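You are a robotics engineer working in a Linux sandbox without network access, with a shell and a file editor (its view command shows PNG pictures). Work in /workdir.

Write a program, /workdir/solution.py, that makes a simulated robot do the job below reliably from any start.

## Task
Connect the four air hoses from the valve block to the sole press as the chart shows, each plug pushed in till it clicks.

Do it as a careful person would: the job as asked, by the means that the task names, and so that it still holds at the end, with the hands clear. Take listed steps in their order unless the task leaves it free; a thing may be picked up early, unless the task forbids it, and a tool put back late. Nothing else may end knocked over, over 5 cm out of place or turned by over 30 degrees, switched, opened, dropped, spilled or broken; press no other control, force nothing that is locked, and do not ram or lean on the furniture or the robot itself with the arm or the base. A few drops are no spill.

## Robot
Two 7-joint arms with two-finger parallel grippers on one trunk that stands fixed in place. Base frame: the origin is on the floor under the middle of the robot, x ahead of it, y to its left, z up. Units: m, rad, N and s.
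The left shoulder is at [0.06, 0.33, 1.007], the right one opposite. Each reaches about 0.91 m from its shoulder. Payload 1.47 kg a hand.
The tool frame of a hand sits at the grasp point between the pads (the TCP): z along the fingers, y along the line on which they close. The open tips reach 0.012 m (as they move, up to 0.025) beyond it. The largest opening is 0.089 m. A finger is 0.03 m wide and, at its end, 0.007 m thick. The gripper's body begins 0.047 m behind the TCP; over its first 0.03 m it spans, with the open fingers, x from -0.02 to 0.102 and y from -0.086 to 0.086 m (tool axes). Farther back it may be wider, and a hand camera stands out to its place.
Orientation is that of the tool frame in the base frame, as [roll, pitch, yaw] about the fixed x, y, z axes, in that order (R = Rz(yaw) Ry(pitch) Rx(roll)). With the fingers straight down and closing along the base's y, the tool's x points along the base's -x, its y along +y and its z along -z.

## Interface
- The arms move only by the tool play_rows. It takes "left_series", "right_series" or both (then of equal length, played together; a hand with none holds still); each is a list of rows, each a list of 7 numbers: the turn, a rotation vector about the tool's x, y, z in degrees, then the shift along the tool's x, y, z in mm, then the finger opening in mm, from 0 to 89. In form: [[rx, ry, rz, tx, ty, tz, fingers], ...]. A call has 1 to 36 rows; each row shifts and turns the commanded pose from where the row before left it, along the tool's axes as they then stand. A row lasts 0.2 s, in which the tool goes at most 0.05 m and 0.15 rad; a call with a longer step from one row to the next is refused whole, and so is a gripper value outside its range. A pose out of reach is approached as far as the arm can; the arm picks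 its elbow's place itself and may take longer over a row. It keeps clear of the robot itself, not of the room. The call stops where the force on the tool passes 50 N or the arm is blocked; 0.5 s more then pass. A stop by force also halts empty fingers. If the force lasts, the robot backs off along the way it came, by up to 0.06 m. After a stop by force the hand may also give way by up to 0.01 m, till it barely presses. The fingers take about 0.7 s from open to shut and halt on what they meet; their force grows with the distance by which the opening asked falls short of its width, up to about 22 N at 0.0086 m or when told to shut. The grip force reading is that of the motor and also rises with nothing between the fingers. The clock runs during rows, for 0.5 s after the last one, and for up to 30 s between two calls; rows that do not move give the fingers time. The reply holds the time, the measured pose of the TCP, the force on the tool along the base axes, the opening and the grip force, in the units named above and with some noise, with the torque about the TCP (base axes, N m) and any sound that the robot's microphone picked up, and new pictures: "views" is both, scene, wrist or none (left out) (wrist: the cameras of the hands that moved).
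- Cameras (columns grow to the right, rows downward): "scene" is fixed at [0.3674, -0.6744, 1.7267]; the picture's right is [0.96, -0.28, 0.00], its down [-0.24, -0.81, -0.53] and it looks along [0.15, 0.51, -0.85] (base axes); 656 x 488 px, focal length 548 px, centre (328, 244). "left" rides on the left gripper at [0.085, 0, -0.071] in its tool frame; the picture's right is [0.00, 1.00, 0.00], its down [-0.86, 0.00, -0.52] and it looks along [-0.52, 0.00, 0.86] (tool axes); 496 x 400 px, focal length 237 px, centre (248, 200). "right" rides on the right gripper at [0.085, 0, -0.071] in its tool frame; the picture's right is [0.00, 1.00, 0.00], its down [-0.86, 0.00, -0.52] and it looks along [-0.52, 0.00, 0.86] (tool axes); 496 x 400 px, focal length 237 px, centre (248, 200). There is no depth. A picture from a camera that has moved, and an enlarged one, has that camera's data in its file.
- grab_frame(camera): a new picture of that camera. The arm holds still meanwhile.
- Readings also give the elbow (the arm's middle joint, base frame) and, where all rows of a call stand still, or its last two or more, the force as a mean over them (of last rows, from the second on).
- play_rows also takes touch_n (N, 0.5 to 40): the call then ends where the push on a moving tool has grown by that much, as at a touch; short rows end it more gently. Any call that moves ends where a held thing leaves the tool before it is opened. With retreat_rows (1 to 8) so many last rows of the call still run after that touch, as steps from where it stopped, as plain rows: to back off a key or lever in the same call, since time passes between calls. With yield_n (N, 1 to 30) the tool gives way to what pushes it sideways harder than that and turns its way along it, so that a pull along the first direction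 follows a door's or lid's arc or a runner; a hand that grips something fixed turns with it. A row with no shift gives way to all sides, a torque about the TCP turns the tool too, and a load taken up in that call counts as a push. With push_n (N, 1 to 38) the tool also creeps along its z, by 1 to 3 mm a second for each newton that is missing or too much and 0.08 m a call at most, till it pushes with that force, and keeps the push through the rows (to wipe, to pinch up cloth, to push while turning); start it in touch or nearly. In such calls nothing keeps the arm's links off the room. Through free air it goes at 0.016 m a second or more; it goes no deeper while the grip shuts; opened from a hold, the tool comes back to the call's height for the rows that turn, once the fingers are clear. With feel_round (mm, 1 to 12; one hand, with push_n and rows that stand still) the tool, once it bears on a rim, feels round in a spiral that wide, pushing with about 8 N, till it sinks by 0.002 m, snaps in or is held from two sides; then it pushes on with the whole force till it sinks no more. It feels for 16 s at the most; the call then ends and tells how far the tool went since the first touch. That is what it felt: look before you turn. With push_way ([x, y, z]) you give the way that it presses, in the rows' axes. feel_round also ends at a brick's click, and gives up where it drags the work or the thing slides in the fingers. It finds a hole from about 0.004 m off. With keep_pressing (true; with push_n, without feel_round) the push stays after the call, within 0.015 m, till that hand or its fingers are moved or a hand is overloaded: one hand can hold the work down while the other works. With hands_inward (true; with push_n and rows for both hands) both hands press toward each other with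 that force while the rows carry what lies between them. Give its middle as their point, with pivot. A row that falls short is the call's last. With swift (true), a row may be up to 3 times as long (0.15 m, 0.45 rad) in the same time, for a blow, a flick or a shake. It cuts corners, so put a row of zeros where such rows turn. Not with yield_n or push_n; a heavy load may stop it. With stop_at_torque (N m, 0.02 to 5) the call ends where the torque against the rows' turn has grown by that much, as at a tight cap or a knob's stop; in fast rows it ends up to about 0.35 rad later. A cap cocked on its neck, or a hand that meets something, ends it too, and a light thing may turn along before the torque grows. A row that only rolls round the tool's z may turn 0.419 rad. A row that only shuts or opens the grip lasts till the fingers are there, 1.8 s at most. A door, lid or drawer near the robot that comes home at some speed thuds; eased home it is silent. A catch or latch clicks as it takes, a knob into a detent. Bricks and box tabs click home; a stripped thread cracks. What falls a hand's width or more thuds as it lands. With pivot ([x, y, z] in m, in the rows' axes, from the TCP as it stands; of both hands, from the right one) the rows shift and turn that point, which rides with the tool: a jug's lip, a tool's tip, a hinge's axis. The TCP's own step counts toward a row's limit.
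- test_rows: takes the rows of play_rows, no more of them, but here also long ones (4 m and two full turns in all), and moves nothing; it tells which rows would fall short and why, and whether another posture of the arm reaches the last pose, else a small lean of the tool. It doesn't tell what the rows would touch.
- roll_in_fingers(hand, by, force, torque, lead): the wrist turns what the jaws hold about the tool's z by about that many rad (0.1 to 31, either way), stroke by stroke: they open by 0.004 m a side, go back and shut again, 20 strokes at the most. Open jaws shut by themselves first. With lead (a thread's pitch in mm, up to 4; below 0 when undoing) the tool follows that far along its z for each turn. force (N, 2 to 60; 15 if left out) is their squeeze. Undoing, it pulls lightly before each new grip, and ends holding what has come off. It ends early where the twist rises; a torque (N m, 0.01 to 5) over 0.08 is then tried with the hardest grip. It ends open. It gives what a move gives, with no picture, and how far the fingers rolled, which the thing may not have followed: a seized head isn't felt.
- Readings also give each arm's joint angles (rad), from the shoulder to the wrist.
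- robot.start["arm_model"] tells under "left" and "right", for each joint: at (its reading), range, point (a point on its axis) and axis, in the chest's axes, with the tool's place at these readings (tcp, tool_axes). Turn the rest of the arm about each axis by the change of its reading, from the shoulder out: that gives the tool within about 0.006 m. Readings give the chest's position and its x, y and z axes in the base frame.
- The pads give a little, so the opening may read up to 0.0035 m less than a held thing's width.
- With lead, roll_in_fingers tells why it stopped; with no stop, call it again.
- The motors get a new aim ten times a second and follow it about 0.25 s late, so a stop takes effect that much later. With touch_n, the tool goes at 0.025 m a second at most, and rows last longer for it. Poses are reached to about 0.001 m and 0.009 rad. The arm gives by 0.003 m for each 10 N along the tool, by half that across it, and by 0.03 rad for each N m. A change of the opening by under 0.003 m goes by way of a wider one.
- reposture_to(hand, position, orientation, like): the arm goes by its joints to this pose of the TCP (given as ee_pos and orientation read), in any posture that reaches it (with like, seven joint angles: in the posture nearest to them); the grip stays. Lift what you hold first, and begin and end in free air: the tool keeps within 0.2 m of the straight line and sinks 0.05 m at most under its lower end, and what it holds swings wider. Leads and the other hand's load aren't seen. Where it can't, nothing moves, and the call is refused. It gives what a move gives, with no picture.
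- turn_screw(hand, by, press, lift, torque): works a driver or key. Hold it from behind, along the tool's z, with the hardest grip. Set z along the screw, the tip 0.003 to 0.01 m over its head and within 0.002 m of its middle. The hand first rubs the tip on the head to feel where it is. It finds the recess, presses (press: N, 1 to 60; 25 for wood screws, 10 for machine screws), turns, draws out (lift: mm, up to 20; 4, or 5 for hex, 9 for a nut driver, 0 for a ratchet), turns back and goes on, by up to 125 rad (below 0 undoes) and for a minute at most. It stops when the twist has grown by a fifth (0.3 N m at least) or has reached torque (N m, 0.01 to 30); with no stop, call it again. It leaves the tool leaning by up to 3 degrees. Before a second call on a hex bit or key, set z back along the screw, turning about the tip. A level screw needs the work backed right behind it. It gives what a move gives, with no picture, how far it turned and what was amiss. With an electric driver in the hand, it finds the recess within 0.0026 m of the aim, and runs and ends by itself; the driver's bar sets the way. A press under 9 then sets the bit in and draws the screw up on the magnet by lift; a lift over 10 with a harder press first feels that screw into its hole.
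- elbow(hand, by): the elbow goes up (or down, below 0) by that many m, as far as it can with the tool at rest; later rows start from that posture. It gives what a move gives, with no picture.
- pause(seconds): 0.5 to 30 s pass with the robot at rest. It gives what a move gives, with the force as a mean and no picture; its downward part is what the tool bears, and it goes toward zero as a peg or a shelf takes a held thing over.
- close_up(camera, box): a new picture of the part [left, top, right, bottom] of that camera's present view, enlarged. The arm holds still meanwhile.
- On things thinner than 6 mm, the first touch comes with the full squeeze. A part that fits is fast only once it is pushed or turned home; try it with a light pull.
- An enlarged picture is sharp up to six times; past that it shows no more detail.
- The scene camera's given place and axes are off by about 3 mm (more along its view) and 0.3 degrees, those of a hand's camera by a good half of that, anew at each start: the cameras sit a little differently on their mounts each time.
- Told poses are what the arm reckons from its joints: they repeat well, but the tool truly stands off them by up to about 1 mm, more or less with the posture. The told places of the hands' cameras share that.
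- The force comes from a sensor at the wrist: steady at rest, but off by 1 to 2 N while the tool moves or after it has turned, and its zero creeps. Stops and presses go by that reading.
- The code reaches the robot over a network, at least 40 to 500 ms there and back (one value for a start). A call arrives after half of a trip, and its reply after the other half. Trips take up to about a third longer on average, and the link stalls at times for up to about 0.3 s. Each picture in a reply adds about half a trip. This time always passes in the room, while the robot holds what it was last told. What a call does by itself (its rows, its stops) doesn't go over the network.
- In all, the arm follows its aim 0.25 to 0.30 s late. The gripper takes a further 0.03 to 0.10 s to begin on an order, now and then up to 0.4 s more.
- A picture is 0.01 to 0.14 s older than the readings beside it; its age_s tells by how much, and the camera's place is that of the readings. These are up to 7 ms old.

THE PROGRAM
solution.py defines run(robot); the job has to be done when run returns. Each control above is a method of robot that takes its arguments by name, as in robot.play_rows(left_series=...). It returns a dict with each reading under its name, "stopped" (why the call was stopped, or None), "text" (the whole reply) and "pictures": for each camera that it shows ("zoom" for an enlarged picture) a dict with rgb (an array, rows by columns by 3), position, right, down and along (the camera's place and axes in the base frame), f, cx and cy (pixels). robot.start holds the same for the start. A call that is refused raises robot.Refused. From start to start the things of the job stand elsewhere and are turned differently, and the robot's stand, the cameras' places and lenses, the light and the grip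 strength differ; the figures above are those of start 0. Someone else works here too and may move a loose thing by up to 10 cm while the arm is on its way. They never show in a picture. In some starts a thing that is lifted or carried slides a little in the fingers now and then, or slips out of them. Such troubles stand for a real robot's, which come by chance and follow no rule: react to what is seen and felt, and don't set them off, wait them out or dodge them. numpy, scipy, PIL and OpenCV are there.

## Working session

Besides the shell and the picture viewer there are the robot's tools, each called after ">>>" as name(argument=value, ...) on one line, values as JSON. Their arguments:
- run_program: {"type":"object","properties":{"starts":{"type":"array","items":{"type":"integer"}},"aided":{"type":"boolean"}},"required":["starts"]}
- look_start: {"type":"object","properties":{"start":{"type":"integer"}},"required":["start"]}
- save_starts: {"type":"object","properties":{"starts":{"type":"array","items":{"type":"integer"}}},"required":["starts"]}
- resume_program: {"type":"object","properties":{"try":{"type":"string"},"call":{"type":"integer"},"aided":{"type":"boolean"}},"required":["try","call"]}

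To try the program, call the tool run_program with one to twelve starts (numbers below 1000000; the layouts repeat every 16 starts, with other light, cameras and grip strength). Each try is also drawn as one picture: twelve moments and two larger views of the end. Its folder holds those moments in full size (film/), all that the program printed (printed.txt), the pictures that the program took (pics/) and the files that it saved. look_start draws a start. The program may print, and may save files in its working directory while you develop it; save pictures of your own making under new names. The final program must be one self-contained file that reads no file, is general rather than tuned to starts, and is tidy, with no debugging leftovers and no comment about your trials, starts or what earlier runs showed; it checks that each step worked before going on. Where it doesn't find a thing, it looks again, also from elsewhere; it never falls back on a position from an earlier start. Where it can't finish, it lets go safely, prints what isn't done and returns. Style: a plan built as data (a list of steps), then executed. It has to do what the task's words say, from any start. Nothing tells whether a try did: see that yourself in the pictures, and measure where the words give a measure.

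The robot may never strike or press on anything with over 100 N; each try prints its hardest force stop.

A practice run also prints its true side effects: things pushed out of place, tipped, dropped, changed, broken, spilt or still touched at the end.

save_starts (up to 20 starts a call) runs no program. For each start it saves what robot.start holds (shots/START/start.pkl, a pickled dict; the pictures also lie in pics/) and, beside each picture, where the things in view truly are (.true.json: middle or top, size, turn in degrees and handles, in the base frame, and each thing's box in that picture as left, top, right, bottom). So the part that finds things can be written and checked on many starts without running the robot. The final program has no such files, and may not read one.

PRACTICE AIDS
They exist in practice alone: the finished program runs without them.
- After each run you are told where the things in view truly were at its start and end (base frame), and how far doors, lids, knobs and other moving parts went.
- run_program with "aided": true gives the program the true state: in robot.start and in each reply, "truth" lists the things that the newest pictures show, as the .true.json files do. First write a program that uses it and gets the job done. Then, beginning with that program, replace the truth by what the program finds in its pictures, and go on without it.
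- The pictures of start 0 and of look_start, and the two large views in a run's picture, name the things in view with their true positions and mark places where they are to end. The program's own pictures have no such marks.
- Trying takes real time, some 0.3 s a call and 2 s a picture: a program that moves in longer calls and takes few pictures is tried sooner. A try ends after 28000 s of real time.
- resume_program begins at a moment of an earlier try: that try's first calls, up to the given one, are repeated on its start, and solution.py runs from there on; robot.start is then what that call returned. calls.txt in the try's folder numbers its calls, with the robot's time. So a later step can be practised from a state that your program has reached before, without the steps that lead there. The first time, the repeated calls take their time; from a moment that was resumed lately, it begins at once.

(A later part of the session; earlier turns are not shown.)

>>> run_program(starts=[11,12,13,14,15,26,22,25])

```text
start 11: the program ran to its end; ended at 609 s after 365 calls; force stops 0; side effects: none; picture: runs/017_start11/film.png
truly, at the start (base frame, m): green air hose middle [0.564, 0.076, 0.743]; green hose plug middle [0.576, 0.343, 0.747], turned -6.0 degrees; green hose plug middle [0.553, -0.192, 0.747], turned -1.0 degrees; red air hose middle [0.535, 0.198, 0.743]; red hose plug middle [0.526, 0.396, 0.747], turned -140.0 degrees; red hose plug middle [0.546, 0.001, 0.747], turned -121.0 degrees; blue air hose middle [0.476, -0.07, 0.743]; blue hose plug middle [0.497, 0.227, 0.747], turned 167.0 degrees; blue hose plug middle [0.455, -0.367, 0.747], turned 167.0 degrees; yellow air hose middle [0.534, -0.193, 0.743]; yellow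 hose plug middle [0.507, 0.013, 0.747], turned -130.0 degrees; yellow hose plug middle [0.56, -0.399, 0.747], turned -145.0 degrees
truly, at the end (base frame, m): green air hose middle [0.734, 0.128, 0.875]; green hose plug middle [0.654, 0.339, 0.811], turned 79.0 degrees; green hose plug middle [0.8, -0.09, 0.826], turned -148.0 degrees; red air hose middle [0.724, 0.189, 0.863]; red hose plug middle [0.654, 0.29, 0.811], turned -51.0 degrees; red hose plug middle [0.71, 0.083, 0.827], turned -151.0 degrees; blue air hose middle [0.645, -0.008, 0.841]; blue hose plug middle [0.654, 0.238, 0.811], turned 8.0 degrees; blue hose plug middle [0.714, -0.232, 0.827], turned -129.0 degrees; yellow air hose middle [0.677, 0.05, 0.882]; yellow hose plug middle [0.654, 0.19, 0.811], turned -70.0 degrees; yellow hose plug middle [0.621, -0.09, 0.827], turned -111.0 degrees
All four hoses are connected.
calls 365 clock 609.1 real 736

start 12: the program ran to its end; ended at 734 s after 358 calls; force stops 0; side effects: none; picture: runs/017_start12/film.png
truly, at the start (base frame, m): green air hose middle [0.441, 0.008, 0.744]; green hose plug middle [0.469, 0.272, 0.747], turned -41.0 degrees; green hose plug middle [0.358, -0.242, 0.747], turned -92.0 degrees; red air hose middle [0.546, 0.305, 0.743]; red hose plug middle [0.578, 0.5, 0.747], turned -152.0 degrees; red hose plug middle [0.515, 0.109, 0.747], turned -130.0 degrees; blue air hose middle [0.424, -0.047, 0.743]; blue hose plug middle [0.438, 0.249, 0.747], turned 178.0 degrees; blue hose plug middle [0.412, -0.341, 0.747], turned 161.0 degrees; yellow air hose middle [0.476, -0.119, 0.743]; yellow hose plug middle [0.474, 0.089, 0.747], turned -136.0 degrees; yellow hose plug middle [0.476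, -0.326, 0.747], turned -150.0 degrees
truly, at the end (base frame, m): green air hose middle [0.651, 0.118, 0.868]; green hose plug middle [0.604, 0.339, 0.811], turned 4.0 degrees; green hose plug middle [0.749, -0.089, 0.827], turned -92.0 degrees; red air hose middle [0.599, 0.173, 0.876]; red hose plug middle [0.604, 0.289, 0.811], turned -52.0 degrees; red hose plug middle [0.659, 0.083, 0.827], turned -150.0 degrees; blue air hose middle [0.598, -0.007, 0.846]; blue hose plug middle [0.604, 0.239, 0.812], turned 9.0 degrees; blue hose plug middle [0.663, -0.232, 0.827], turned -138.0 degrees; yellow air hose middle [0.63, 0.051, 0.873]; yellow hose plug middle [0.604, 0.19, 0.811], turned -70.0 degrees; yellow hose plug middle [0.571, -0.09, 0.827], turned -120.0 degrees
All four hoses are connected.
calls 357 clock 734.1 real 823

start 13: the program ran to its end; ended at 1046 s after 578 calls; force stops 0; side effects: none; picture: runs/017_start13/film.png
truly, at the start (base frame, m): green air hose middle [0.49, 0.058, 0.744]; green hose plug middle [0.47, 0.323, 0.747], turned -27.0 degrees; green hose plug middle [0.508, -0.207, 0.747], turned 125.0 degrees; red air hose middle [0.485, 0.326, 0.743]; red hose plug middle [0.457, 0.522, 0.747], turned -135.0 degrees; red hose plug middle [0.514, 0.13, 0.747], turned -124.0 degrees; blue air hose middle [0.441, 0.085, 0.743]; blue hose plug middle [0.434, 0.383, 0.747], turned 174.0 degrees; blue hose plug middle [0.447, -0.213, 0.747], turned 175.0 degrees; yellow air hose middle [0.521, -0.153, 0.743]; yellow hose plug middle [0.46, 0.042, 0.747], turned -126.0 degrees; yellow hose plug middle [0.552, -0.358, 0.747], turned -146.0 degrees
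truly, at the end (base frame, m): green air hose middle [0.655, 0.168, 0.863]; green hose plug middle [0.604, 0.389, 0.811], turned -145.0 degrees; green hose plug middle [0.75, -0.04, 0.826], turned -100.0 degrees; red air hose middle [0.619, 0.242, 0.874]; red hose plug middle [0.604, 0.34, 0.811], turned -40.0 degrees; red hose plug middle [0.66, 0.133, 0.828], turned -151.0 degrees; blue air hose middle [0.643, 0.049, 0.839]; blue hose plug middle [0.604, 0.289, 0.812], turned -40.0 degrees; blue hose plug middle [0.664, -0.183, 0.827], turned -130.0 degrees; yellow air hose middle [0.592, 0.085, 0.849]; yellow hose plug middle [0.604, 0.239, 0.81], turned 179.0 degrees; yellow hose plug middle [0.57, -0.039, 0.827], turned 150.0 degrees
Setback: the yellow plug slipped out of the fingers.
Setback: no hand can get at the loose end of the green hose.
Setback: no hand can get at the loose end of the green hose.
Setback: no hand can get at the loose end of the green hose.
Setback: no hand can get at the loose end of the green hose.
Setback: no hand can get at the loose end of the green hose.
Setback: no hand can get at the loose end of the green hose.
Setback: no hand can get at the loose end of the green hose.
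Setback: there is no room for the hand at the green plug.
Setback: there is no room for the hand at the green plug.
Setback: there is no room for the hand at the green plug.
All four hoses are connected.
calls 569 clock 1046.3 real 955

start 14: the program ran to its end; ended at 978 s after 509 calls; force stops 0; side effects: none; picture: runs/017_start14/film.png
truly, at the start (base frame, m): green air hose middle [0.471, 0.012, 0.743]; green hose plug middle [0.473, 0.277, 0.747], turned 91.0 degrees; green hose plug middle [0.402, -0.237, 0.747], turned -29.0 degrees; red air hose middle [0.516, 0.066, 0.743]; red hose plug middle [0.526, 0.262, 0.747], turned -129.0 degrees; red hose plug middle [0.497, -0.131, 0.748], turned -103.0 degrees; blue air hose middle [0.504, -0.192, 0.744]; blue hose plug middle [0.491, 0.103, 0.748], turned -93.0 degrees; blue hose plug middle [0.528, -0.489, 0.747], turned -171.0 degrees; yellow air hose middle [0.5, -0.185, 0.745]; yellow hose plug middle [0.523, 0.019, 0.747], turned -4.0 degrees; yellow hose plug middle [0.498, -0.39, 0.747], turned -143.0 degrees
truly, at the end (base frame, m): green air hose middle [0.682, -0.024, 0.884]; green hose plug middle [0.604, 0.189, 0.812], turned -60.0 degrees; green hose plug middle [0.75, -0.24, 0.826], turned -159.0 degrees; red air hose middle [0.674, 0.037, 0.889]; red hose plug middle [0.604, 0.14, 0.811], turned -60.0 degrees; red hose plug middle [0.66, -0.067, 0.826], turned 151.0 degrees; blue air hose middle [0.589, -0.157, 0.821]; blue hose plug middle [0.604, 0.09, 0.811], turned -72.0 degrees; blue hose plug middle [0.663, -0.382, 0.828], turned -138.0 degrees; yellow air hose middle [0.635, -0.101, 0.875]; yellow hose plug middle [0.605, 0.039, 0.811],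 turned -31.0 degrees; yellow hose plug middle [0.571, -0.239, 0.827], turned -133.0 degrees
Setback: the red plug doesn't lie as it was seen.
All four hoses are connected.
calls 509 clock 977.4 real 961

start 15: the program ran to its end; ended at 666 s after 402 calls; force stops 0; side effects: none; picture: runs/017_start15/film.png
truly, at the start (base frame, m): green air hose middle [0.4, 0.018, 0.743]; green hose plug middle [0.404, 0.285, 0.747], turned -4.0 degrees; green hose plug middle [0.398, -0.25, 0.747], turned 1.0 degrees; red air hose middle [0.495, 0.069, 0.743]; red hose plug middle [0.491, 0.267, 0.747], turned 99.0 degrees; red hose plug middle [0.496, -0.129, 0.747], turned 172.0 degrees; blue air hose middle [0.483, -0.151, 0.747]; blue hose plug middle [0.436, 0.142, 0.747], turned 171.0 degrees; blue hose plug middle [0.513, -0.446, 0.747], turned 116.0 degrees; yellow air hose middle [0.477, -0.211, 0.748]; yellow hose plug middle [0.478, -0.007, 0.748], turned -82.0 degrees; yellow hose plug middle [0.461, -0.417, 0.747], turned -168.0 degrees
truly, at the end (base frame, m): green air hose middle [0.683, 0.028, 0.886]; green hose plug middle [0.604, 0.239, 0.811], turned -41.0 degrees; green hose plug middle [0.749, -0.189, 0.827], turned -159.0 degrees; red air hose middle [0.672, 0.087, 0.89]; red hose plug middle [0.604, 0.19, 0.811], turned -50.0 degrees; red hose plug middle [0.66, -0.017, 0.827], turned 151.0 degrees; blue air hose middle [0.594, -0.106, 0.849]; blue hose plug middle [0.604, 0.139, 0.81], turned 50.0 degrees; blue hose plug middle [0.663, -0.332, 0.828], turned -138.0 degrees; yellow air hose middle [0.574, -0.06, 0.849]; yellow hose plug middle [0.604, 0.089, 0.811], turned -70.0 degrees; yellow hose plug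 middle [0.57, -0.19, 0.826], turned -130.0 degrees
All four hoses are connected.
calls 402 clock 665.5 real 808

start 26: the program ran to its end; ended at 1697 s after 749 calls; force stops 0; side effects: none; picture: runs/017_start26/film.png
truly, at the start (base frame, m): green air hose middle [0.511, -0.036, 0.744]; green hose plug middle [0.488, 0.231, 0.747], turned 97.0 degrees; green hose plug middle [0.553, -0.3, 0.747], turned 27.0 degrees; red air hose middle [0.584, 0.066, 0.743]; red hose plug middle [0.601, 0.263, 0.747], turned -148.0 degrees; red hose plug middle [0.569, -0.131, 0.747], turned -125.0 degrees; blue air hose middle [0.531, -0.255, 0.745]; blue hose plug middle [0.47, 0.036, 0.747], turned 178.0 degrees; blue hose plug middle [0.586, -0.546, 0.747], turned 37.0 degrees; yellow air hose middle [0.53, -0.254, 0.749]; yellow hose plug middle [0.526, -0.048, 0.747], turned 179.0 degrees; yellow hose plug middle [0.557, -0.46, 0.747], turned 7.0 degrees
truly, at the end (base frame, m): green air hose middle [0.706, -0.026, 0.857]; green hose plug middle [0.654, 0.188, 0.812], turned 8.0 degrees; green hose plug middle [0.799, -0.239, 0.827], turned 143.0 degrees; red air hose middle [0.614, 0.005, 0.802]; red hose plug middle [0.654, 0.14, 0.811], turned -71.0 degrees; red hose plug middle [0.53, -0.123, 0.747], turned -86.0 degrees; blue air hose middle [0.674, -0.15, 0.855]; blue hose plug middle [0.655, 0.09, 0.811], turned -83.0 degrees; blue hose plug middle [0.714, -0.383, 0.827], turned -13.0 degrees; yellow air hose middle [0.666, -0.108, 0.843]; yellow hose plug middle [0.655, 0.039, 0.811], turned 159.0 degrees; yellow hose plug middle [0.62, -0.24, 0.827], turned -8.0 degrees
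Setback: another hose lies against the red plug.
Setback: the right fingers shut on nothing.
Setback: the red plug doesn't lie as it was seen.
Setback: the right fingers shut on nothing.
Setback: the red plug doesn't lie as it was seen.
Setback: the red plug doesn't lie as it was seen.
Setback: the right fingers shut on nothing.
Setback: the right fingers shut on nothing.
Setback: the red plug sits badly in the fingers.
Not done: red to HEEL.
calls 749 clock 1697.2 real 1456

start 22: the program ran to its end; ended at 606 s after 357 calls; force stops 0; side effects: none; picture: runs/017_start22/film.png
truly, at the start (base frame, m): green air hose middle [0.435, 0.008, 0.743]; green hose plug middle [0.444, 0.275, 0.747], turned -5.0 degrees; green hose plug middle [0.428, -0.26, 0.747], turned 0.0 degrees; red air hose middle [0.586, 0.244, 0.743]; red hose plug middle [0.604, 0.441, 0.747], turned -148.0 degrees; red hose plug middle [0.569, 0.047, 0.747], turned -126.0 degrees; blue air hose middle [0.484, -0.055, 0.743]; blue hose plug middle [0.498, 0.242, 0.747], turned 168.0 degrees; blue hose plug middle [0.47, -0.353, 0.747], turned 168.0 degrees; yellow air hose middle [0.54, -0.252, 0.743]; yellow hose plug middle [0.523, -0.045, 0.747], turned -132.0 degrees; yellow hose plug middle [0.555, -0.46, 0.747], turned -146.0 degrees
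truly, at the end (base frame, m): green air hose middle [0.728, 0.079, 0.875]; green hose plug middle [0.654, 0.289, 0.811], turned 69.0 degrees; green hose plug middle [0.799, -0.139, 0.827], turned -160.0 degrees; red air hose middle [0.727, 0.145, 0.869]; red hose plug middle [0.654, 0.24, 0.81], turned -60.0 degrees; red hose plug middle [0.71, 0.032, 0.827], turned -150.0 degrees; blue air hose middle [0.645, -0.057, 0.842]; blue hose plug middle [0.654, 0.188, 0.812], turned -1.0 degrees; blue hose plug middle [0.713, -0.282, 0.827], turned -139.0 degrees; yellow air hose middle [0.681, 0.001, 0.873]; yellow hose plug middle [0.654, 0.14, 0.811], turned -90.0 degrees; yellow hose plug middle [0.621, -0.14, 0.827], turned -119.0 degrees
All four hoses are connected.
calls 357 clock 605.9 real 728

start 25: the program ran to its end; ended at 573 s after 330 calls; force stops 0; side effects: none; picture: runs/017_start25/film.png
truly, at the start (base frame, m): green air hose middle [0.42, 0.153, 0.743]; green hose plug middle [0.44, 0.415, 0.747], turned -4.0 degrees; green hose plug middle [0.382, -0.105, 0.747], turned 19.0 degrees; red air hose middle [0.502, 0.153, 0.743]; red hose plug middle [0.499, 0.35, 0.747], turned -142.0 degrees; red hose plug middle [0.507, -0.045, 0.747], turned -119.0 degrees; blue air hose middle [0.414, -0.13, 0.743]; blue hose plug middle [0.398, 0.162, 0.747], turned -126.0 degrees; blue hose plug middle [0.42, -0.426, 0.747], turned -159.0 degrees; yellow air hose middle [0.512, -0.22, 0.743]; yellow hose plug middle [0.465, -0.017, 0.747], turned -124.0 degrees; yellow hose plug middle [0.558, -0.422, 0.747], turned -137.0 degrees
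truly, at the end (base frame, m): green air hose middle [0.682, 0.076, 0.885]; green hose plug middle [0.604, 0.289, 0.811], turned -49.0 degrees; green hose plug middle [0.749, -0.14, 0.826], turned -157.0 degrees; red air hose middle [0.672, 0.138, 0.89]; red hose plug middle [0.604, 0.24, 0.811], turned -45.0 degrees; red hose plug middle [0.66, 0.033, 0.826], turned 151.0 degrees; blue air hose middle [0.591, -0.057, 0.835]; blue hose plug middle [0.604, 0.189, 0.81], turned 35.0 degrees; blue hose plug middle [0.664, -0.282, 0.826], turned -130.0 degrees; yellow air hose middle [0.6, 0.004, 0.899]; yellow hose plug middle [0.604, 0.14, 0.811], turned -80.0 degrees; yellow hose plug middle [0.571, -0.14, 0.827], turned -119.0 degrees
All four hoses are connected.
calls 330 clock 572.5 real 685
```

```bash
cd /workdir && wc -l dev/p*.py && cat dev/p5_job.py
```

```text
  138 dev/p1_geo.py
  460 dev/p2_vision.py
  171 dev/p3_arm.py
  254 dev/p4_cell.py
  474 dev/p5_job.py
 1497 total


# ---------------------------------------------------------------- the job

Step = namedtuple("Step", "colour port mate")      # mate: the port for the hose's other end

Plug = namedtuple("Plug", "place axes room")       # room: up to the nearest other hose

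TRIES = (8, 12, 15)                                 # for each step, by the end of each round
LIGHT_TOUCH, SNAG, RIM_PUSH, HARDEST_PUSH = 3.0, 6.0, 6.5, 21.0
ON_RIM, FLUSH = 0.0075, 0.0015                      # gaps between a plug's collar and its socket
NUDGES = [(0, 0), (0.0025, 0), (-0.0025, 0), (0, 0.002), (0, -0.002), (0.005, 0), (-0.005, 0)]
ENTRIES = (0.04, -0.03, 0.06)                       # from the socket toward the hand


class Job:
    """What the robot knows of the job, and the actions that its steps are made of."""

    def __init__(self, robot):
        self.robot = robot
        self.arms = [Arm(robot, name) for name in HANDS]
        self.bench = None
        self.last_seen = {colour: [] for colour in COLOURS}

    # Getting about.

    def nearest_arms(self, point):
        return sorted(self.arms, key=lambda arm: length(arm.shoulder - point))

    def travel(self, arm, postures):
        """Take the first of the postures that the arm can get to without sweeping over the bench."""
        for joints in postures:
            if self.bench is None or self.bench.arm_gap(arm, np.linspace(arm.joints, joints, 15)[1:]) > 0.03:
                if arm.reposture(joints):
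                    return True
        return False

    def withdraw(self, arm):
        """Open the fingers and rise from among the hoses, by another way if one holds the hand."""
        if arm.opening < GRIP_OPENING:
            arm.grip(GRIP_OPENING)
        _, aside, ahead = arm.aim.axes.T
        free = shifted(arm.aim, -0.03 * ahead)
        for way in (-ahead, UP + ahead * (1, 1, 0), -3 * ahead * (1, 1, 0), UP + aside, UP - aside):
            out = shifted(free, 0.03 * way)
            inward = toward(heading(arm.shoulder - out.place)) * max(0, length(out.place - arm.shoulder) - 0.55)
            high = shifted(out, inward / 2 + max(0, self.bench.level + STAGING + 0.02 - out.place[2]) * UP)
            if not arm.move(free, out, high, touch=SNAG):
                return
        raise Setback(f"the {arm.name} hand is caught")

    def park(self, *arms):
        """Put the hands aside, where their cameras overlook the bench."""
        for arm in arms:
            if self.bench and arm.pose.place[2] < self.bench.level + STAGING - 0.03:
                self.withdraw(arm)
            if arm.opening < WIDE_OPEN:
                arm.grip(WIDE_OPEN)
            out = np.sign(arm.shoulder[1])
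            rest = looking(np.array([0.38, out * 0.47, 1.24]), np.array([0.43, out * 0.28, BENCH_GUESS]))
            if length(arm.pose.place - rest.place) > 0.02 and not self.travel(arm, arm.postures(rest)):
                arm.move(Pose((arm.aim.place + rest.place) / 2, arm.aim.axes))
                if not self.travel(arm, arm.postures(rest)):
                    raise Setback(f"the {arm.name} hand finds no way aside")

    def look_from(self, eye, target, span):
        """A picture of target, clear of the fingers, or None if no camera gets to eye."""
        for arm, other in itertools.permutations(self.nearest_arms(target)):
            postures = arm.postures(looking(eye, target, 0.2))
            if postures:
                self.park(other)
                if self.travel(arm, postures):
                    return arm.look(target, span)
        return None

    # Looking the job over.

    def survey(self):
        """Measure the fixtures and return the chart's rows."""
        self.park(*self.arms)
        views = []
        for arm in self.arms:
            self.calibrate(arm)
            views += [arm.look(), View(arm.first_shot, arm.gains)]
        scene = self.robot.start["pictures"]["scene"]
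        views.append(View(scene, grey_gains(scene["rgb"])))
        valves, press = self.find_fixture(VALVE_BLOCK, views), self.find_fixture(SOLE_PRESS, views)
        self.bench = Bench(valves, press)
        middle = (valves.place + press.place) / 2
        for aside, span in ((0.07, 0.8), (0.18, 0.7), (-0.05, 0.7), (0.35, 0.9), (-0.25, 0.9)):
            view = self.look_from(middle + (-0.13, aside, 0.42), middle + (0.3, aside, 0.13), span)
            rows = view and read_chart(view)
            if rows:
                return rows
        raise Setback("the chart can't be read")

    def calibrate(self, arm):
        """Find how the hand's camera sits, holding the open fingers over the light bench top."""
        views = []
        for x, y in ((0.56, 0.4), (0.62, 0.25), (0.5, 0.12), (0.66, 0.45)):
            eye = np.array([x, y * np.sign(arm.shoulder[1]), 1.18])
            if self.travel(arm, arm.postures(looking(eye, eye + (0.06, 0, -0.44)))):
                views.append(arm.look())
                offset = mount_offset(views)
                if offset is not None:
                    arm.offset = offset
                    break
        self.park(arm)

    def find_fixture(self, fixture, views):
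        more = (self.look_from(np.array([0.5, y, 1.2]), np.array([0.65, y, BENCH_GUESS]), 0.8) for y in (0.1, -0.2, 0.35, -0.45))
        for view in itertools.chain(views, filter(None, more)):
            rough = spot_fixture(view, fixture, BENCH_GUESS)
            close = rough and self.look_from(rough.place + (-0.09, 0, 0.41), rough.place + 0.06 * UP, 0.47)
            exact = close and measure_fixture(close, fixture, spot_fixture(close, fixture, BENCH_GUESS) or rough)
            if exact:
                return exact
        raise Setback(f"the {fixture['name']} isn't to be seen")

    def loose_plugs(self, view, colour, level):
        """The plugs of this colour in a view, without the sockets and what is seated in them."""
        posts = np.array([port + rise * UP for name, port in self.bench.ports.items() for rise in (-0.01, 0, 0.02)
                          if (self.bench.plugged.get(name) == colour if rise > 0 else colour == "yellow")])
        return [self.with_room(view, colour, plug) for plug in spot_plugs(view, colour, level)
                if length(plug.place - self.bench.ports["HEEL"]) < 0.75
                and np.all(length(np.cross(posts.reshape(-1, 3) - view.eye, unit(plug.place - view.eye))) > 0.011)]

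    def loose_ends(self, colour):
        return 2 - list(self.bench.plugged.values()).count(colour)

    def lying_beside(self, colour):
        return [other for other in COLOURS if other != colour and self.loose_ends(other)]

    def with_room(self, view, colour, plug):
        return Plug(plug.place, plug.axes, room_beside(view, plug, self.lying_beside(colour)))

    def bench_views(self, near, closely):
        """Pictures of the bench from the parked hands; closely, from over each part of it too."""
        front, back = ([placed(self.bench.strip, (x, y, 0)) for y in (0, 0.35, -0.35)] for x in (0, 0.24))
        for spot in near + front + back:
            self.park(*self.arms)
            yield self.nearest_arms(spot)[0].look(spot, 0.5)
        for spot in front + back if closely else ():
            yield self.look_from(spot + (-0.1, 0, 0.44), spot, 0.5)

    def find_plugs(self, colour, closely=False):
        """The loose plugs of one hose; closely, each is confirmed and measured from nearby."""
        wanted, found, tried = self.loose_ends(colour), [], []
        for view in filter(None, self.bench_views([plug.place for plug in self.last_seen[colour]], closely)):
            for plug in self.loose_plugs(view, colour, self.bench.level + FLAT):
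                if view.shows(plug.place, 25) and is_new(plug, tried + found) and len(found) < wanted:
                    tried.append(plug)
                    if closely or self.bench.gap(plug.place) < 0.005:
                        plug = self.examine(colour, plug, view.eye)
                    if plug and is_new(plug, found):
                        found.append(plug)
            if len(found) == wanted:
                break
        self.park(*self.arms)
        self.last_seen[colour] = found
        return found

    def examine(self, colour, rough, eye):
        """The exact pose of a plug that was spotted from eye and may lie higher than it seemed."""
        spot = rough.place + 0.03 * unit(eye - rough.place)
        view = self.look_from(spot + (-0.05, 0, 0.33), spot, 0.17)
        return view and self.measure_plug(view, colour, rough, (0, 0.04, 0.08, -0.04))

    def measure_plug(self, view, colour, guess, rises=(0, 0.02, -0.02)):
        for rise in rises:
            plugs = self.loose_plugs(view, colour, guess.place[2] + rise)
            for rough in sorted(plugs, key=lambda plug: length(plug.place - guess.place))[:2]:
                plug = fit_plug(view, colour, rough)
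                if plug:
                    return self.with_room(view, colour, plug)
        return None

    def inspect(self):
        """Strike the ports off the record in which no plug of the right colour is to be seen."""
        body = np.array([[(0, y, z) for z in np.linspace(0.013, 0.027, 8)] for y in (-0.004, 0, 0.004)])
        for fixture, pose in self.bench.fixtures:
            doubtful = {name: [] for name in fixture["ports"] if name in self.bench.plugged}
            for aside in (0, 0.1, -0.1):
                view = doubtful and self.look_from(pose.place + (-0.27, aside, 0.37), pose.place + 0.08 * UP, 0.45)
                for name, shares in list(doubtful.items()) if view else ():
                    mask = view.mask(self.bench.plugged[name])
                    shares.append(view.read(mask, self.bench.ports[name] + body).mean(1).max())
                    if shares[-1] > 0.7:
                        del doubtful[name]
            for name, shares in doubtful.items():
                if shares and np.mean(shares) < 0.12:
                    del self.bench.plugged[name]

    # The plan.

    def plan(self, rows):
        """Two steps for each hose, from the press outward, so that no hand reaches over a hose to
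        a valve. That end goes first which disturbs the other end less."""
        ports, steps = self.bench.ports, []
        for valve, colour, cylinder in sorted(rows, key=lambda row: length(ports[row[0]] - ports["HEEL"])):
            plugs = self.find_plugs(colour)
            pair = [Step(colour, valve, cylinder), Step(colour, cylinder, valve)]
            steps += sorted(pair, key=lambda step: self.disturbance(step, plugs))
        return steps

    def ends_for(self, step, plugs):
        """The plug for this step, if it is among these, and the place of the hose's other end."""
        lead = self.bench.ports[step.port] - self.bench.ports[step.mate]
        if len(plugs) == 2:
            tail, head = sorted(plugs, key=lambda plug: plug.place @ lead)
            return head, tail.place
        if plugs and step.mate not in self.bench.plugged and plugs[0].axes[:, 2] @ lead < 0:
            return None, plugs[0].place
        return plugs[0] if plugs else None, self.bench.ports[step.mate]

    def disturbance(self, step, plugs):
        """A drawn tail follows the hose, but one that the springy hose pushes may leave the bench."""
        if len(plugs) < 2:
            return 0
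        head, tail = self.ends_for(step, plugs)
        slack = length(head.place - tail) - ARCH_LOSS - length(self.bench.ports[step.port] - tail)
        room = max(0, placed(inverse(self.bench.strip), tail)[0] + 0.1)
        return 10 * max(0, 0.4 * slack - room) + max(0.3 * slack, -slack)

    # Taking a plug and laying it down.

    def approach(self, colour, plug, route, shifts):
        """Bring the open fingers over a plug, looking at it on the way; returns it as it lies now."""
        arm, room = route.arm, 1
        arm.opening = GRIP_OPENING
        for rise, span, leeway in ((LOOKOUT, 0.22, 0.05), (0.03, 0.11, 0.015)):
            grasp = self.grasp(colour, plug, route.lean, shifts)
            back = -0.4 * (rise - 0.03) * np.cross(grasp.axes[:, 1], -UP)
            arm.move(shifted(grasp, max(rise, LIFT) * UP + back), shifted(grasp, rise * UP + back), still=1)
            before, plug = plug, self.measure_plug(arm.look(plug.place, span), colour, plug)
            if not plug or length(plug.place - before.place) > leeway or plug.axes[:, 2] @ before.axes[:, 2] < 0.85:
                raise Setback(f"the {colour} plug doesn't lie as it was seen")
            room = min(room, plug.room)
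        return plug._replace(room=room)

    def grasp(self, colour, plug, lean, shifts):
        grasp = self.bench.free_grasp(plug, lean, shifts)
        if grasp is None:
            raise Setback(f"there is no room for the hand at the {colour} plug")
        return grasp

    def pinch(self, arm, grasp, deeper):
        """Lower the fingers to a grasp, or so much deeper as nothing is in their way, and shut them."""
        arm.settle(shifted(grasp, 0.017 * UP))
        bottom = shifted(arm.aim, -(0.017 + deeper) * UP)
        for _ in range(3):      # a hose or a plug that is touched too early may yet give way
            touched = arm.move(bottom, step=0.0015, touch=LIGHT_TOUCH)
            if not touched or arm.pose.place[2] < grasp.place[2] + 0.002 - min(0, deeper):
                break
        arm.move(shifted(arm.aim, (0.001 if touched else max(0, deeper) / 3) * UP))
        arm.grip(0)
        if arm.empty:
            raise Setback(f"the {arm.name} fingers shut on nothing")

    def measure_held(self, arm, colour, held, view):
        plug = fit_plug(view, colour, compose(arm.pose, in_pads(held)), held=True)
        seen = plug and compose(inverse(arm.pose), plug)
        return seen if seen and grip_depth(seen) > 0 else in_pads(held)

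    def carry(self, arm, colour, poses):
        arm.move(*poses, step=0.03, swing=0.12, still=1)
        if not arm.holding:
            raise Setback(f"the {colour} plug slipped out of the fingers")

    def lay_down(self, arm, poses):
        """Follow the rest of the poses and set down what the hand holds. An empty hand is turned
        fingers down, so that no hose stays lying on it."""
        nearest = np.argmin([length(pose.place - arm.aim.place) + 0.1 * np.linalg.norm(pose.axes - arm.aim.axes) for pose in poses])
        arm.move(*poses[nearest:], step=0.03, swing=0.12, touch=SNAG)
        if arm.empty:
            arm.move(Pose(arm.aim.place, axes_from(-UP, arm.aim.axes[:, 0])), still=2, touch=SNAG)
        else:
            arm.move(shifted(arm.aim, -(LIFT + 0.002) * UP), step=0.003, touch=LIGHT_TOUCH)

    def set_out(self, routes):
        """The first of the routes to whose beginning its arm gets, or None."""
        return next((route for route in routes if self.travel(route.arm, [route.joints])), None)

    def clutter(self, colour):
        """Points of the other hoses that lie on the bench."""
        points = [np.zeros((0, 3))]
        for view in itertools.islice(self.bench_views([], False), 3 * bool(self.lying_beside(colour))):
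            points += [view.on_level(np.argwhere(view.mask(other))[:, ::-1], self.bench.level + HOSE_RADIUS)
                       for other in self.lying_beside(colour)]
        return np.concatenate(points)

    def lay_aside(self, step, plug, tail):
        """Move a plug that is hemmed in to the free strip; tells whether a hand could get at it."""
        lead = self.bench.ports[step.port] - self.bench.ports[step.mate]
        rests = self.bench.rests(plug, tail, lead, self.clutter(step.colour))
        route = self.set_out(self.bench.removals(self.arms, plug, rests, ALL_SHIFTS))
        if route:
            plug = self.approach(step.colour, plug, route, ALL_SHIFTS)
            deeper = 0.004 if plug.room > FINGER_ROOM else SHALLOW_GRIP - GRIP_DEPTH
            self.pinch(route.arm, self.grasp(step.colour, plug, route.lean, ALL_SHIFTS), deeper)
            self.lay_down(route.arm, route.poses)
        return route is not None

    def draw_out(self, step, tail):
        """Take a hose near the end whose plug can't be seen or got at, and draw it to the free strip."""
        bench = self.bench
        lead = bench.ports[step.port] - bench.ports[step.mate]
        middle = np.r_[bench.strip.place[0] + 0.09, tail[1] + 0.5 * lead[1], bench.level + 0.03]
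        eyes = (-0.2, 0, 0.42), (-0.06, 0.09, 0.45), (-0.06, -0.09, 0.45)
        views = [self.look_from(middle + eye, middle, 0.7) for eye in eyes]
        self.park(*self.arms)
        hoses = [trace_hose(views, colour, bench.level) if all(views) else np.zeros((0, 3)) for colour in COLOURS]
        hoses = [points[bench.gap(points) > 0.002] for points in hoses]
        own, others = hoses.pop(COLOURS.index(step.colour)), np.concatenate(hoses)
        for handle in hose_handles(own, tail):
            over = others[others[:, 2] > handle.place[2] - 0.015]
            if np.all(length((over - handle.place)[:, :2]) > 0.025):
                rests = bench.rests(handle, tail, 0.15 * unit(lead), others)
                route = self.set_out(bench.removals(self.arms, handle, rests, SIDE_SHIFTS))
                if route:
                    grasp, route.arm.opening = self.grasp(step.colour, handle, route.lean, SIDE_SHIFTS), GRIP_OPENING
                    route.arm.move(shifted(grasp, 0.02 * UP), touch=SNAG)
                    self.pinch(route.arm, grasp, 0.006)
                    return self.lay_down(route.arm, route.poses)
        raise Setback(f"no hand can get at the loose end of the {step.colour} hose")

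    # Plugging it in.

    def line_up(self, arm, step, held, side, entry):
        """Bring the pin just over the socket, going down so far beside it as entry says.

        Returns the socket's place and the plug's pose in the hand.
        """
        socket, views = Pose(self.bench.ports[step.port], np.eye(3)), []
        places = [socket.place]
        for gap, span, reaches in ((HOVER - PIN_LENGTH, 0.15, (0.005, 0.003, 0.0015, 0.0008)),
                                   (0.007, 0.105, (0.002, 0.0012, 0.0007))):
            seat = seat_for(socket.place, held, side)
            if not self.bench.can_seat(seat, held):
                raise Setback(f"the {step.colour} plug sits badly in the fingers")
            poses = [shifted(seat, (gap + PIN_LENGTH) * UP)]
            beside = shifted(poses[0], entry * toward(side))
            if views and entry and self.bench.can_seat(shifted(beside, -0.005 * UP), held):
                poses = [shifted(poses[0], 0.09 * UP), shifted(beside, 0.09 * UP), beside] + poses
            self.carry(arm, step.colour, poses)
            views.append(arm.look(socket.place + (gap / 2 + 0.012) * UP, span))
            held = self.measure_held(arm, step.colour, held, views[-1])
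            seen, support = fit_shape(views, "brass", socket_outline, socket, (0.003,) * 3 + (1e-4,) * 3, reaches)
            socket = seen if support > 0.35 else socket
            places.append(socket.place)
        # The camera is least sure along its view, so there the three measures vote.
        return socket.place + np.median((places - socket.place) @ toward(side)) * toward(side), held

    def push(self, arm, seat):
        """Push the plug down, giving way to side forces; tells whether it clicked."""
        arm.move(arm.aim, still=2)
        free, inward, clicks = arm.force, toward(heading(arm.shoulder - seat.place)), arm.heard.count("snap")
        by = -(0.005 if arm.pose.place[2] - seat.place[2] > PIN_LENGTH else 0.003) * UP
        for _ in range(20):
            arm.move(shifted(arm.aim, by), step=0.003, still=2)
            load, short = arm.force - free, arm.pose.place[2] - seat.place[2]
            most, feed = (RIM_PUSH, 0.0015) if short > ON_RIM else (HARDEST_PUSH, 0.0022)
            if arm.heard.count("snap") > clicks or not arm.holding or short < -0.002 or load[2] > most:
                break
            by = np.r_[np.clip(0.00035 * load[:2], -0.001, 0.001), -feed] + 0.27 * feed * inward * (load[2] > 1.5)
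        for _ in range(5):
            load = arm.force - free
            if length(load) > 2.5:
                by = load * (0.0003, 0.0003, 0.0007) - 0.0002 * load[2] * inward
                arm.move(shifted(arm.aim, by), step=0.004, still=2)
        return arm.heard.count("snap") > clicks

    def push_home(self, arm, colour, socket, held, side):
        """Push a lined-up plug in, with a new grip where it stops half way; tells how it ended."""
        for regrips in range(3):
            if self.push(arm, seat_for(socket, held, side)):
                return "home"
            before, held = held, self.measure_held(arm, colour, held, arm.look(socket + 0.015 * UP, 0.1))
            plug = compose(arm.pose, held)
            gap = placed(plug, COLLAR * UP) - socket
            if gap[2] > ON_RIM or length(gap[:2]) > 0.004 or plug.axes[2, 2] > -0.97:
                return "missed"
            if gap[2] < FLUSH:
                return "home"
            if regrips == 2 or regrips and length(held.place - before.place) < 0.002:
                return "jammed"
            arm.grip(GRIP_OPENING)
            socket, held = socket + gap * (1, 1, 0), held_at(np.arccos(held.axes[2, 2]), DEEP_GRIP)
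            arm.settle(seat_for(socket + gap[2] * UP, held, side))
            arm.grip(0)

    def insert(self, arm, step, held, side):
        """After a miss the aim is nudged. A jam is taken for a hose under the plug's collar, so the
        plug then comes in from the side."""
        misses, entries = 0, itertools.cycle(ENTRIES)
        for count in range(len(NUDGES)):
            socket, held = self.line_up(arm, step, held, side, next(entries) if count > min(misses, 2) else 0)
            socket = socket + turn(side * UP) @ np.r_[NUDGES[misses], 0]
            arm.settle(seat_for(socket + (PIN_LENGTH + 0.002) * UP, held, side))
            outcome = self.push_home(arm, step.colour, socket, held, side)
            if outcome == "home":
                return
            misses += outcome == "missed"
            arm.move(shifted(arm.aim, 0.02 * UP), step=0.004)
        raise Setback(f"the {step.colour} plug didn't click into {step.port}")

    def connect(self, step, closely):
        """Take one end of a hose to its port and push it home."""
        plugs = self.find_plugs(step.colour, closely)
        plug, tail = self.ends_for(step, plugs)
        free = plug and plug.room > FINGER_ROOM + 0.002 * closely
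        route = free and self.set_out(self.bench.best_routes(self.arms, plug, step.port, tail))
        if not route:
            if closely and not (plug and self.lay_aside(step, plug, tail)):
                self.draw_out(step, tail)
            return
        arm, others = route.arm, [other for other in plugs if other is not plug]
        plug = self.approach(step.colour, plug, route, SIDE_SHIFTS)
        if plug.room < FINGER_ROOM - 0.002:
            raise Setback(f"another hose lies against the {step.colour} plug")
        lies_flat = abs(plug.axes[2, 2]) < 0.1
        self.pinch(arm, self.grasp(step.colour, plug, route.lean, SIDE_SHIFTS), 0.006 if lies_flat else 0.003)
        held = compose(inverse(arm.pose), plug)
        way_back = [shifted(arm.aim, 0.001 * UP)]
        try:
            held = self.measure_held(arm, step.colour, held, arm.look(placed(arm.pose, held.place), 0.09))
            routes = self.bench.routes(arm, arm.joints, route.lean, self.bench.carries(arm.aim, held, step.port, tail))
            route = next((route for route in routes if arm.reaches(route.poses)), None)
            if route is None:
                raise Setback(f"the {arm.name} hand can't bring the {step.colour} plug to {step.port}")
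            way_back = route.poses[::-1]
            self.carry(arm, step.colour, route.poses)
            self.insert(arm, step, held, route.side)
        except Exception:
            self.lay_down(arm, way_back)
            raise
        self.bench.plugged[step.port], self.last_seen[step.colour] = step.colour, others

    # Carrying the plan out.

    def attempt(self, action, *details):
        """Do an action and clear the hands; whatever goes wrong is reported instead of ending the job."""
        for deed in (lambda: action(*details), lambda: self.park(*self.arms)):
            try:
                deed()
            except Exception as trouble:
                print(f"Setback: {trouble}.")

    def execute(self, steps):
        """Work through the steps, going back to any whose plug has come out; returns those left undone."""
        tries = dict.fromkeys(steps, 0)
        for limit in TRIES:
            while due := [step for step in steps if step.port not in self.bench.plugged and tries[step] < limit]:
                for arm in self.arms:
                    arm.heard = ""
                self.attempt(self.connect, due[0], tries[due[0]] > 0)
                tries[due[0]] += 1
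                if any("pop" in arm.heard for arm in self.arms):
                    self.attempt(self.inspect)
            self.attempt(self.inspect)
            if len(self.bench.plugged) == len(steps):
                break
        return [step for step in steps if step.port not in self.bench.plugged]


def run(robot):
    job = Job(robot)
    try:
        steps = job.plan(job.survey())
    except (Setback, robot.Refused) as trouble:
        print(f"No hose is connected: {trouble}.")
        return
    undone = [f"{step.colour} to {step.port}" for step in job.execute(steps)]
    print(f"Not done: {', '.join(undone)}." if undone else "All four hoses are connected.")
```

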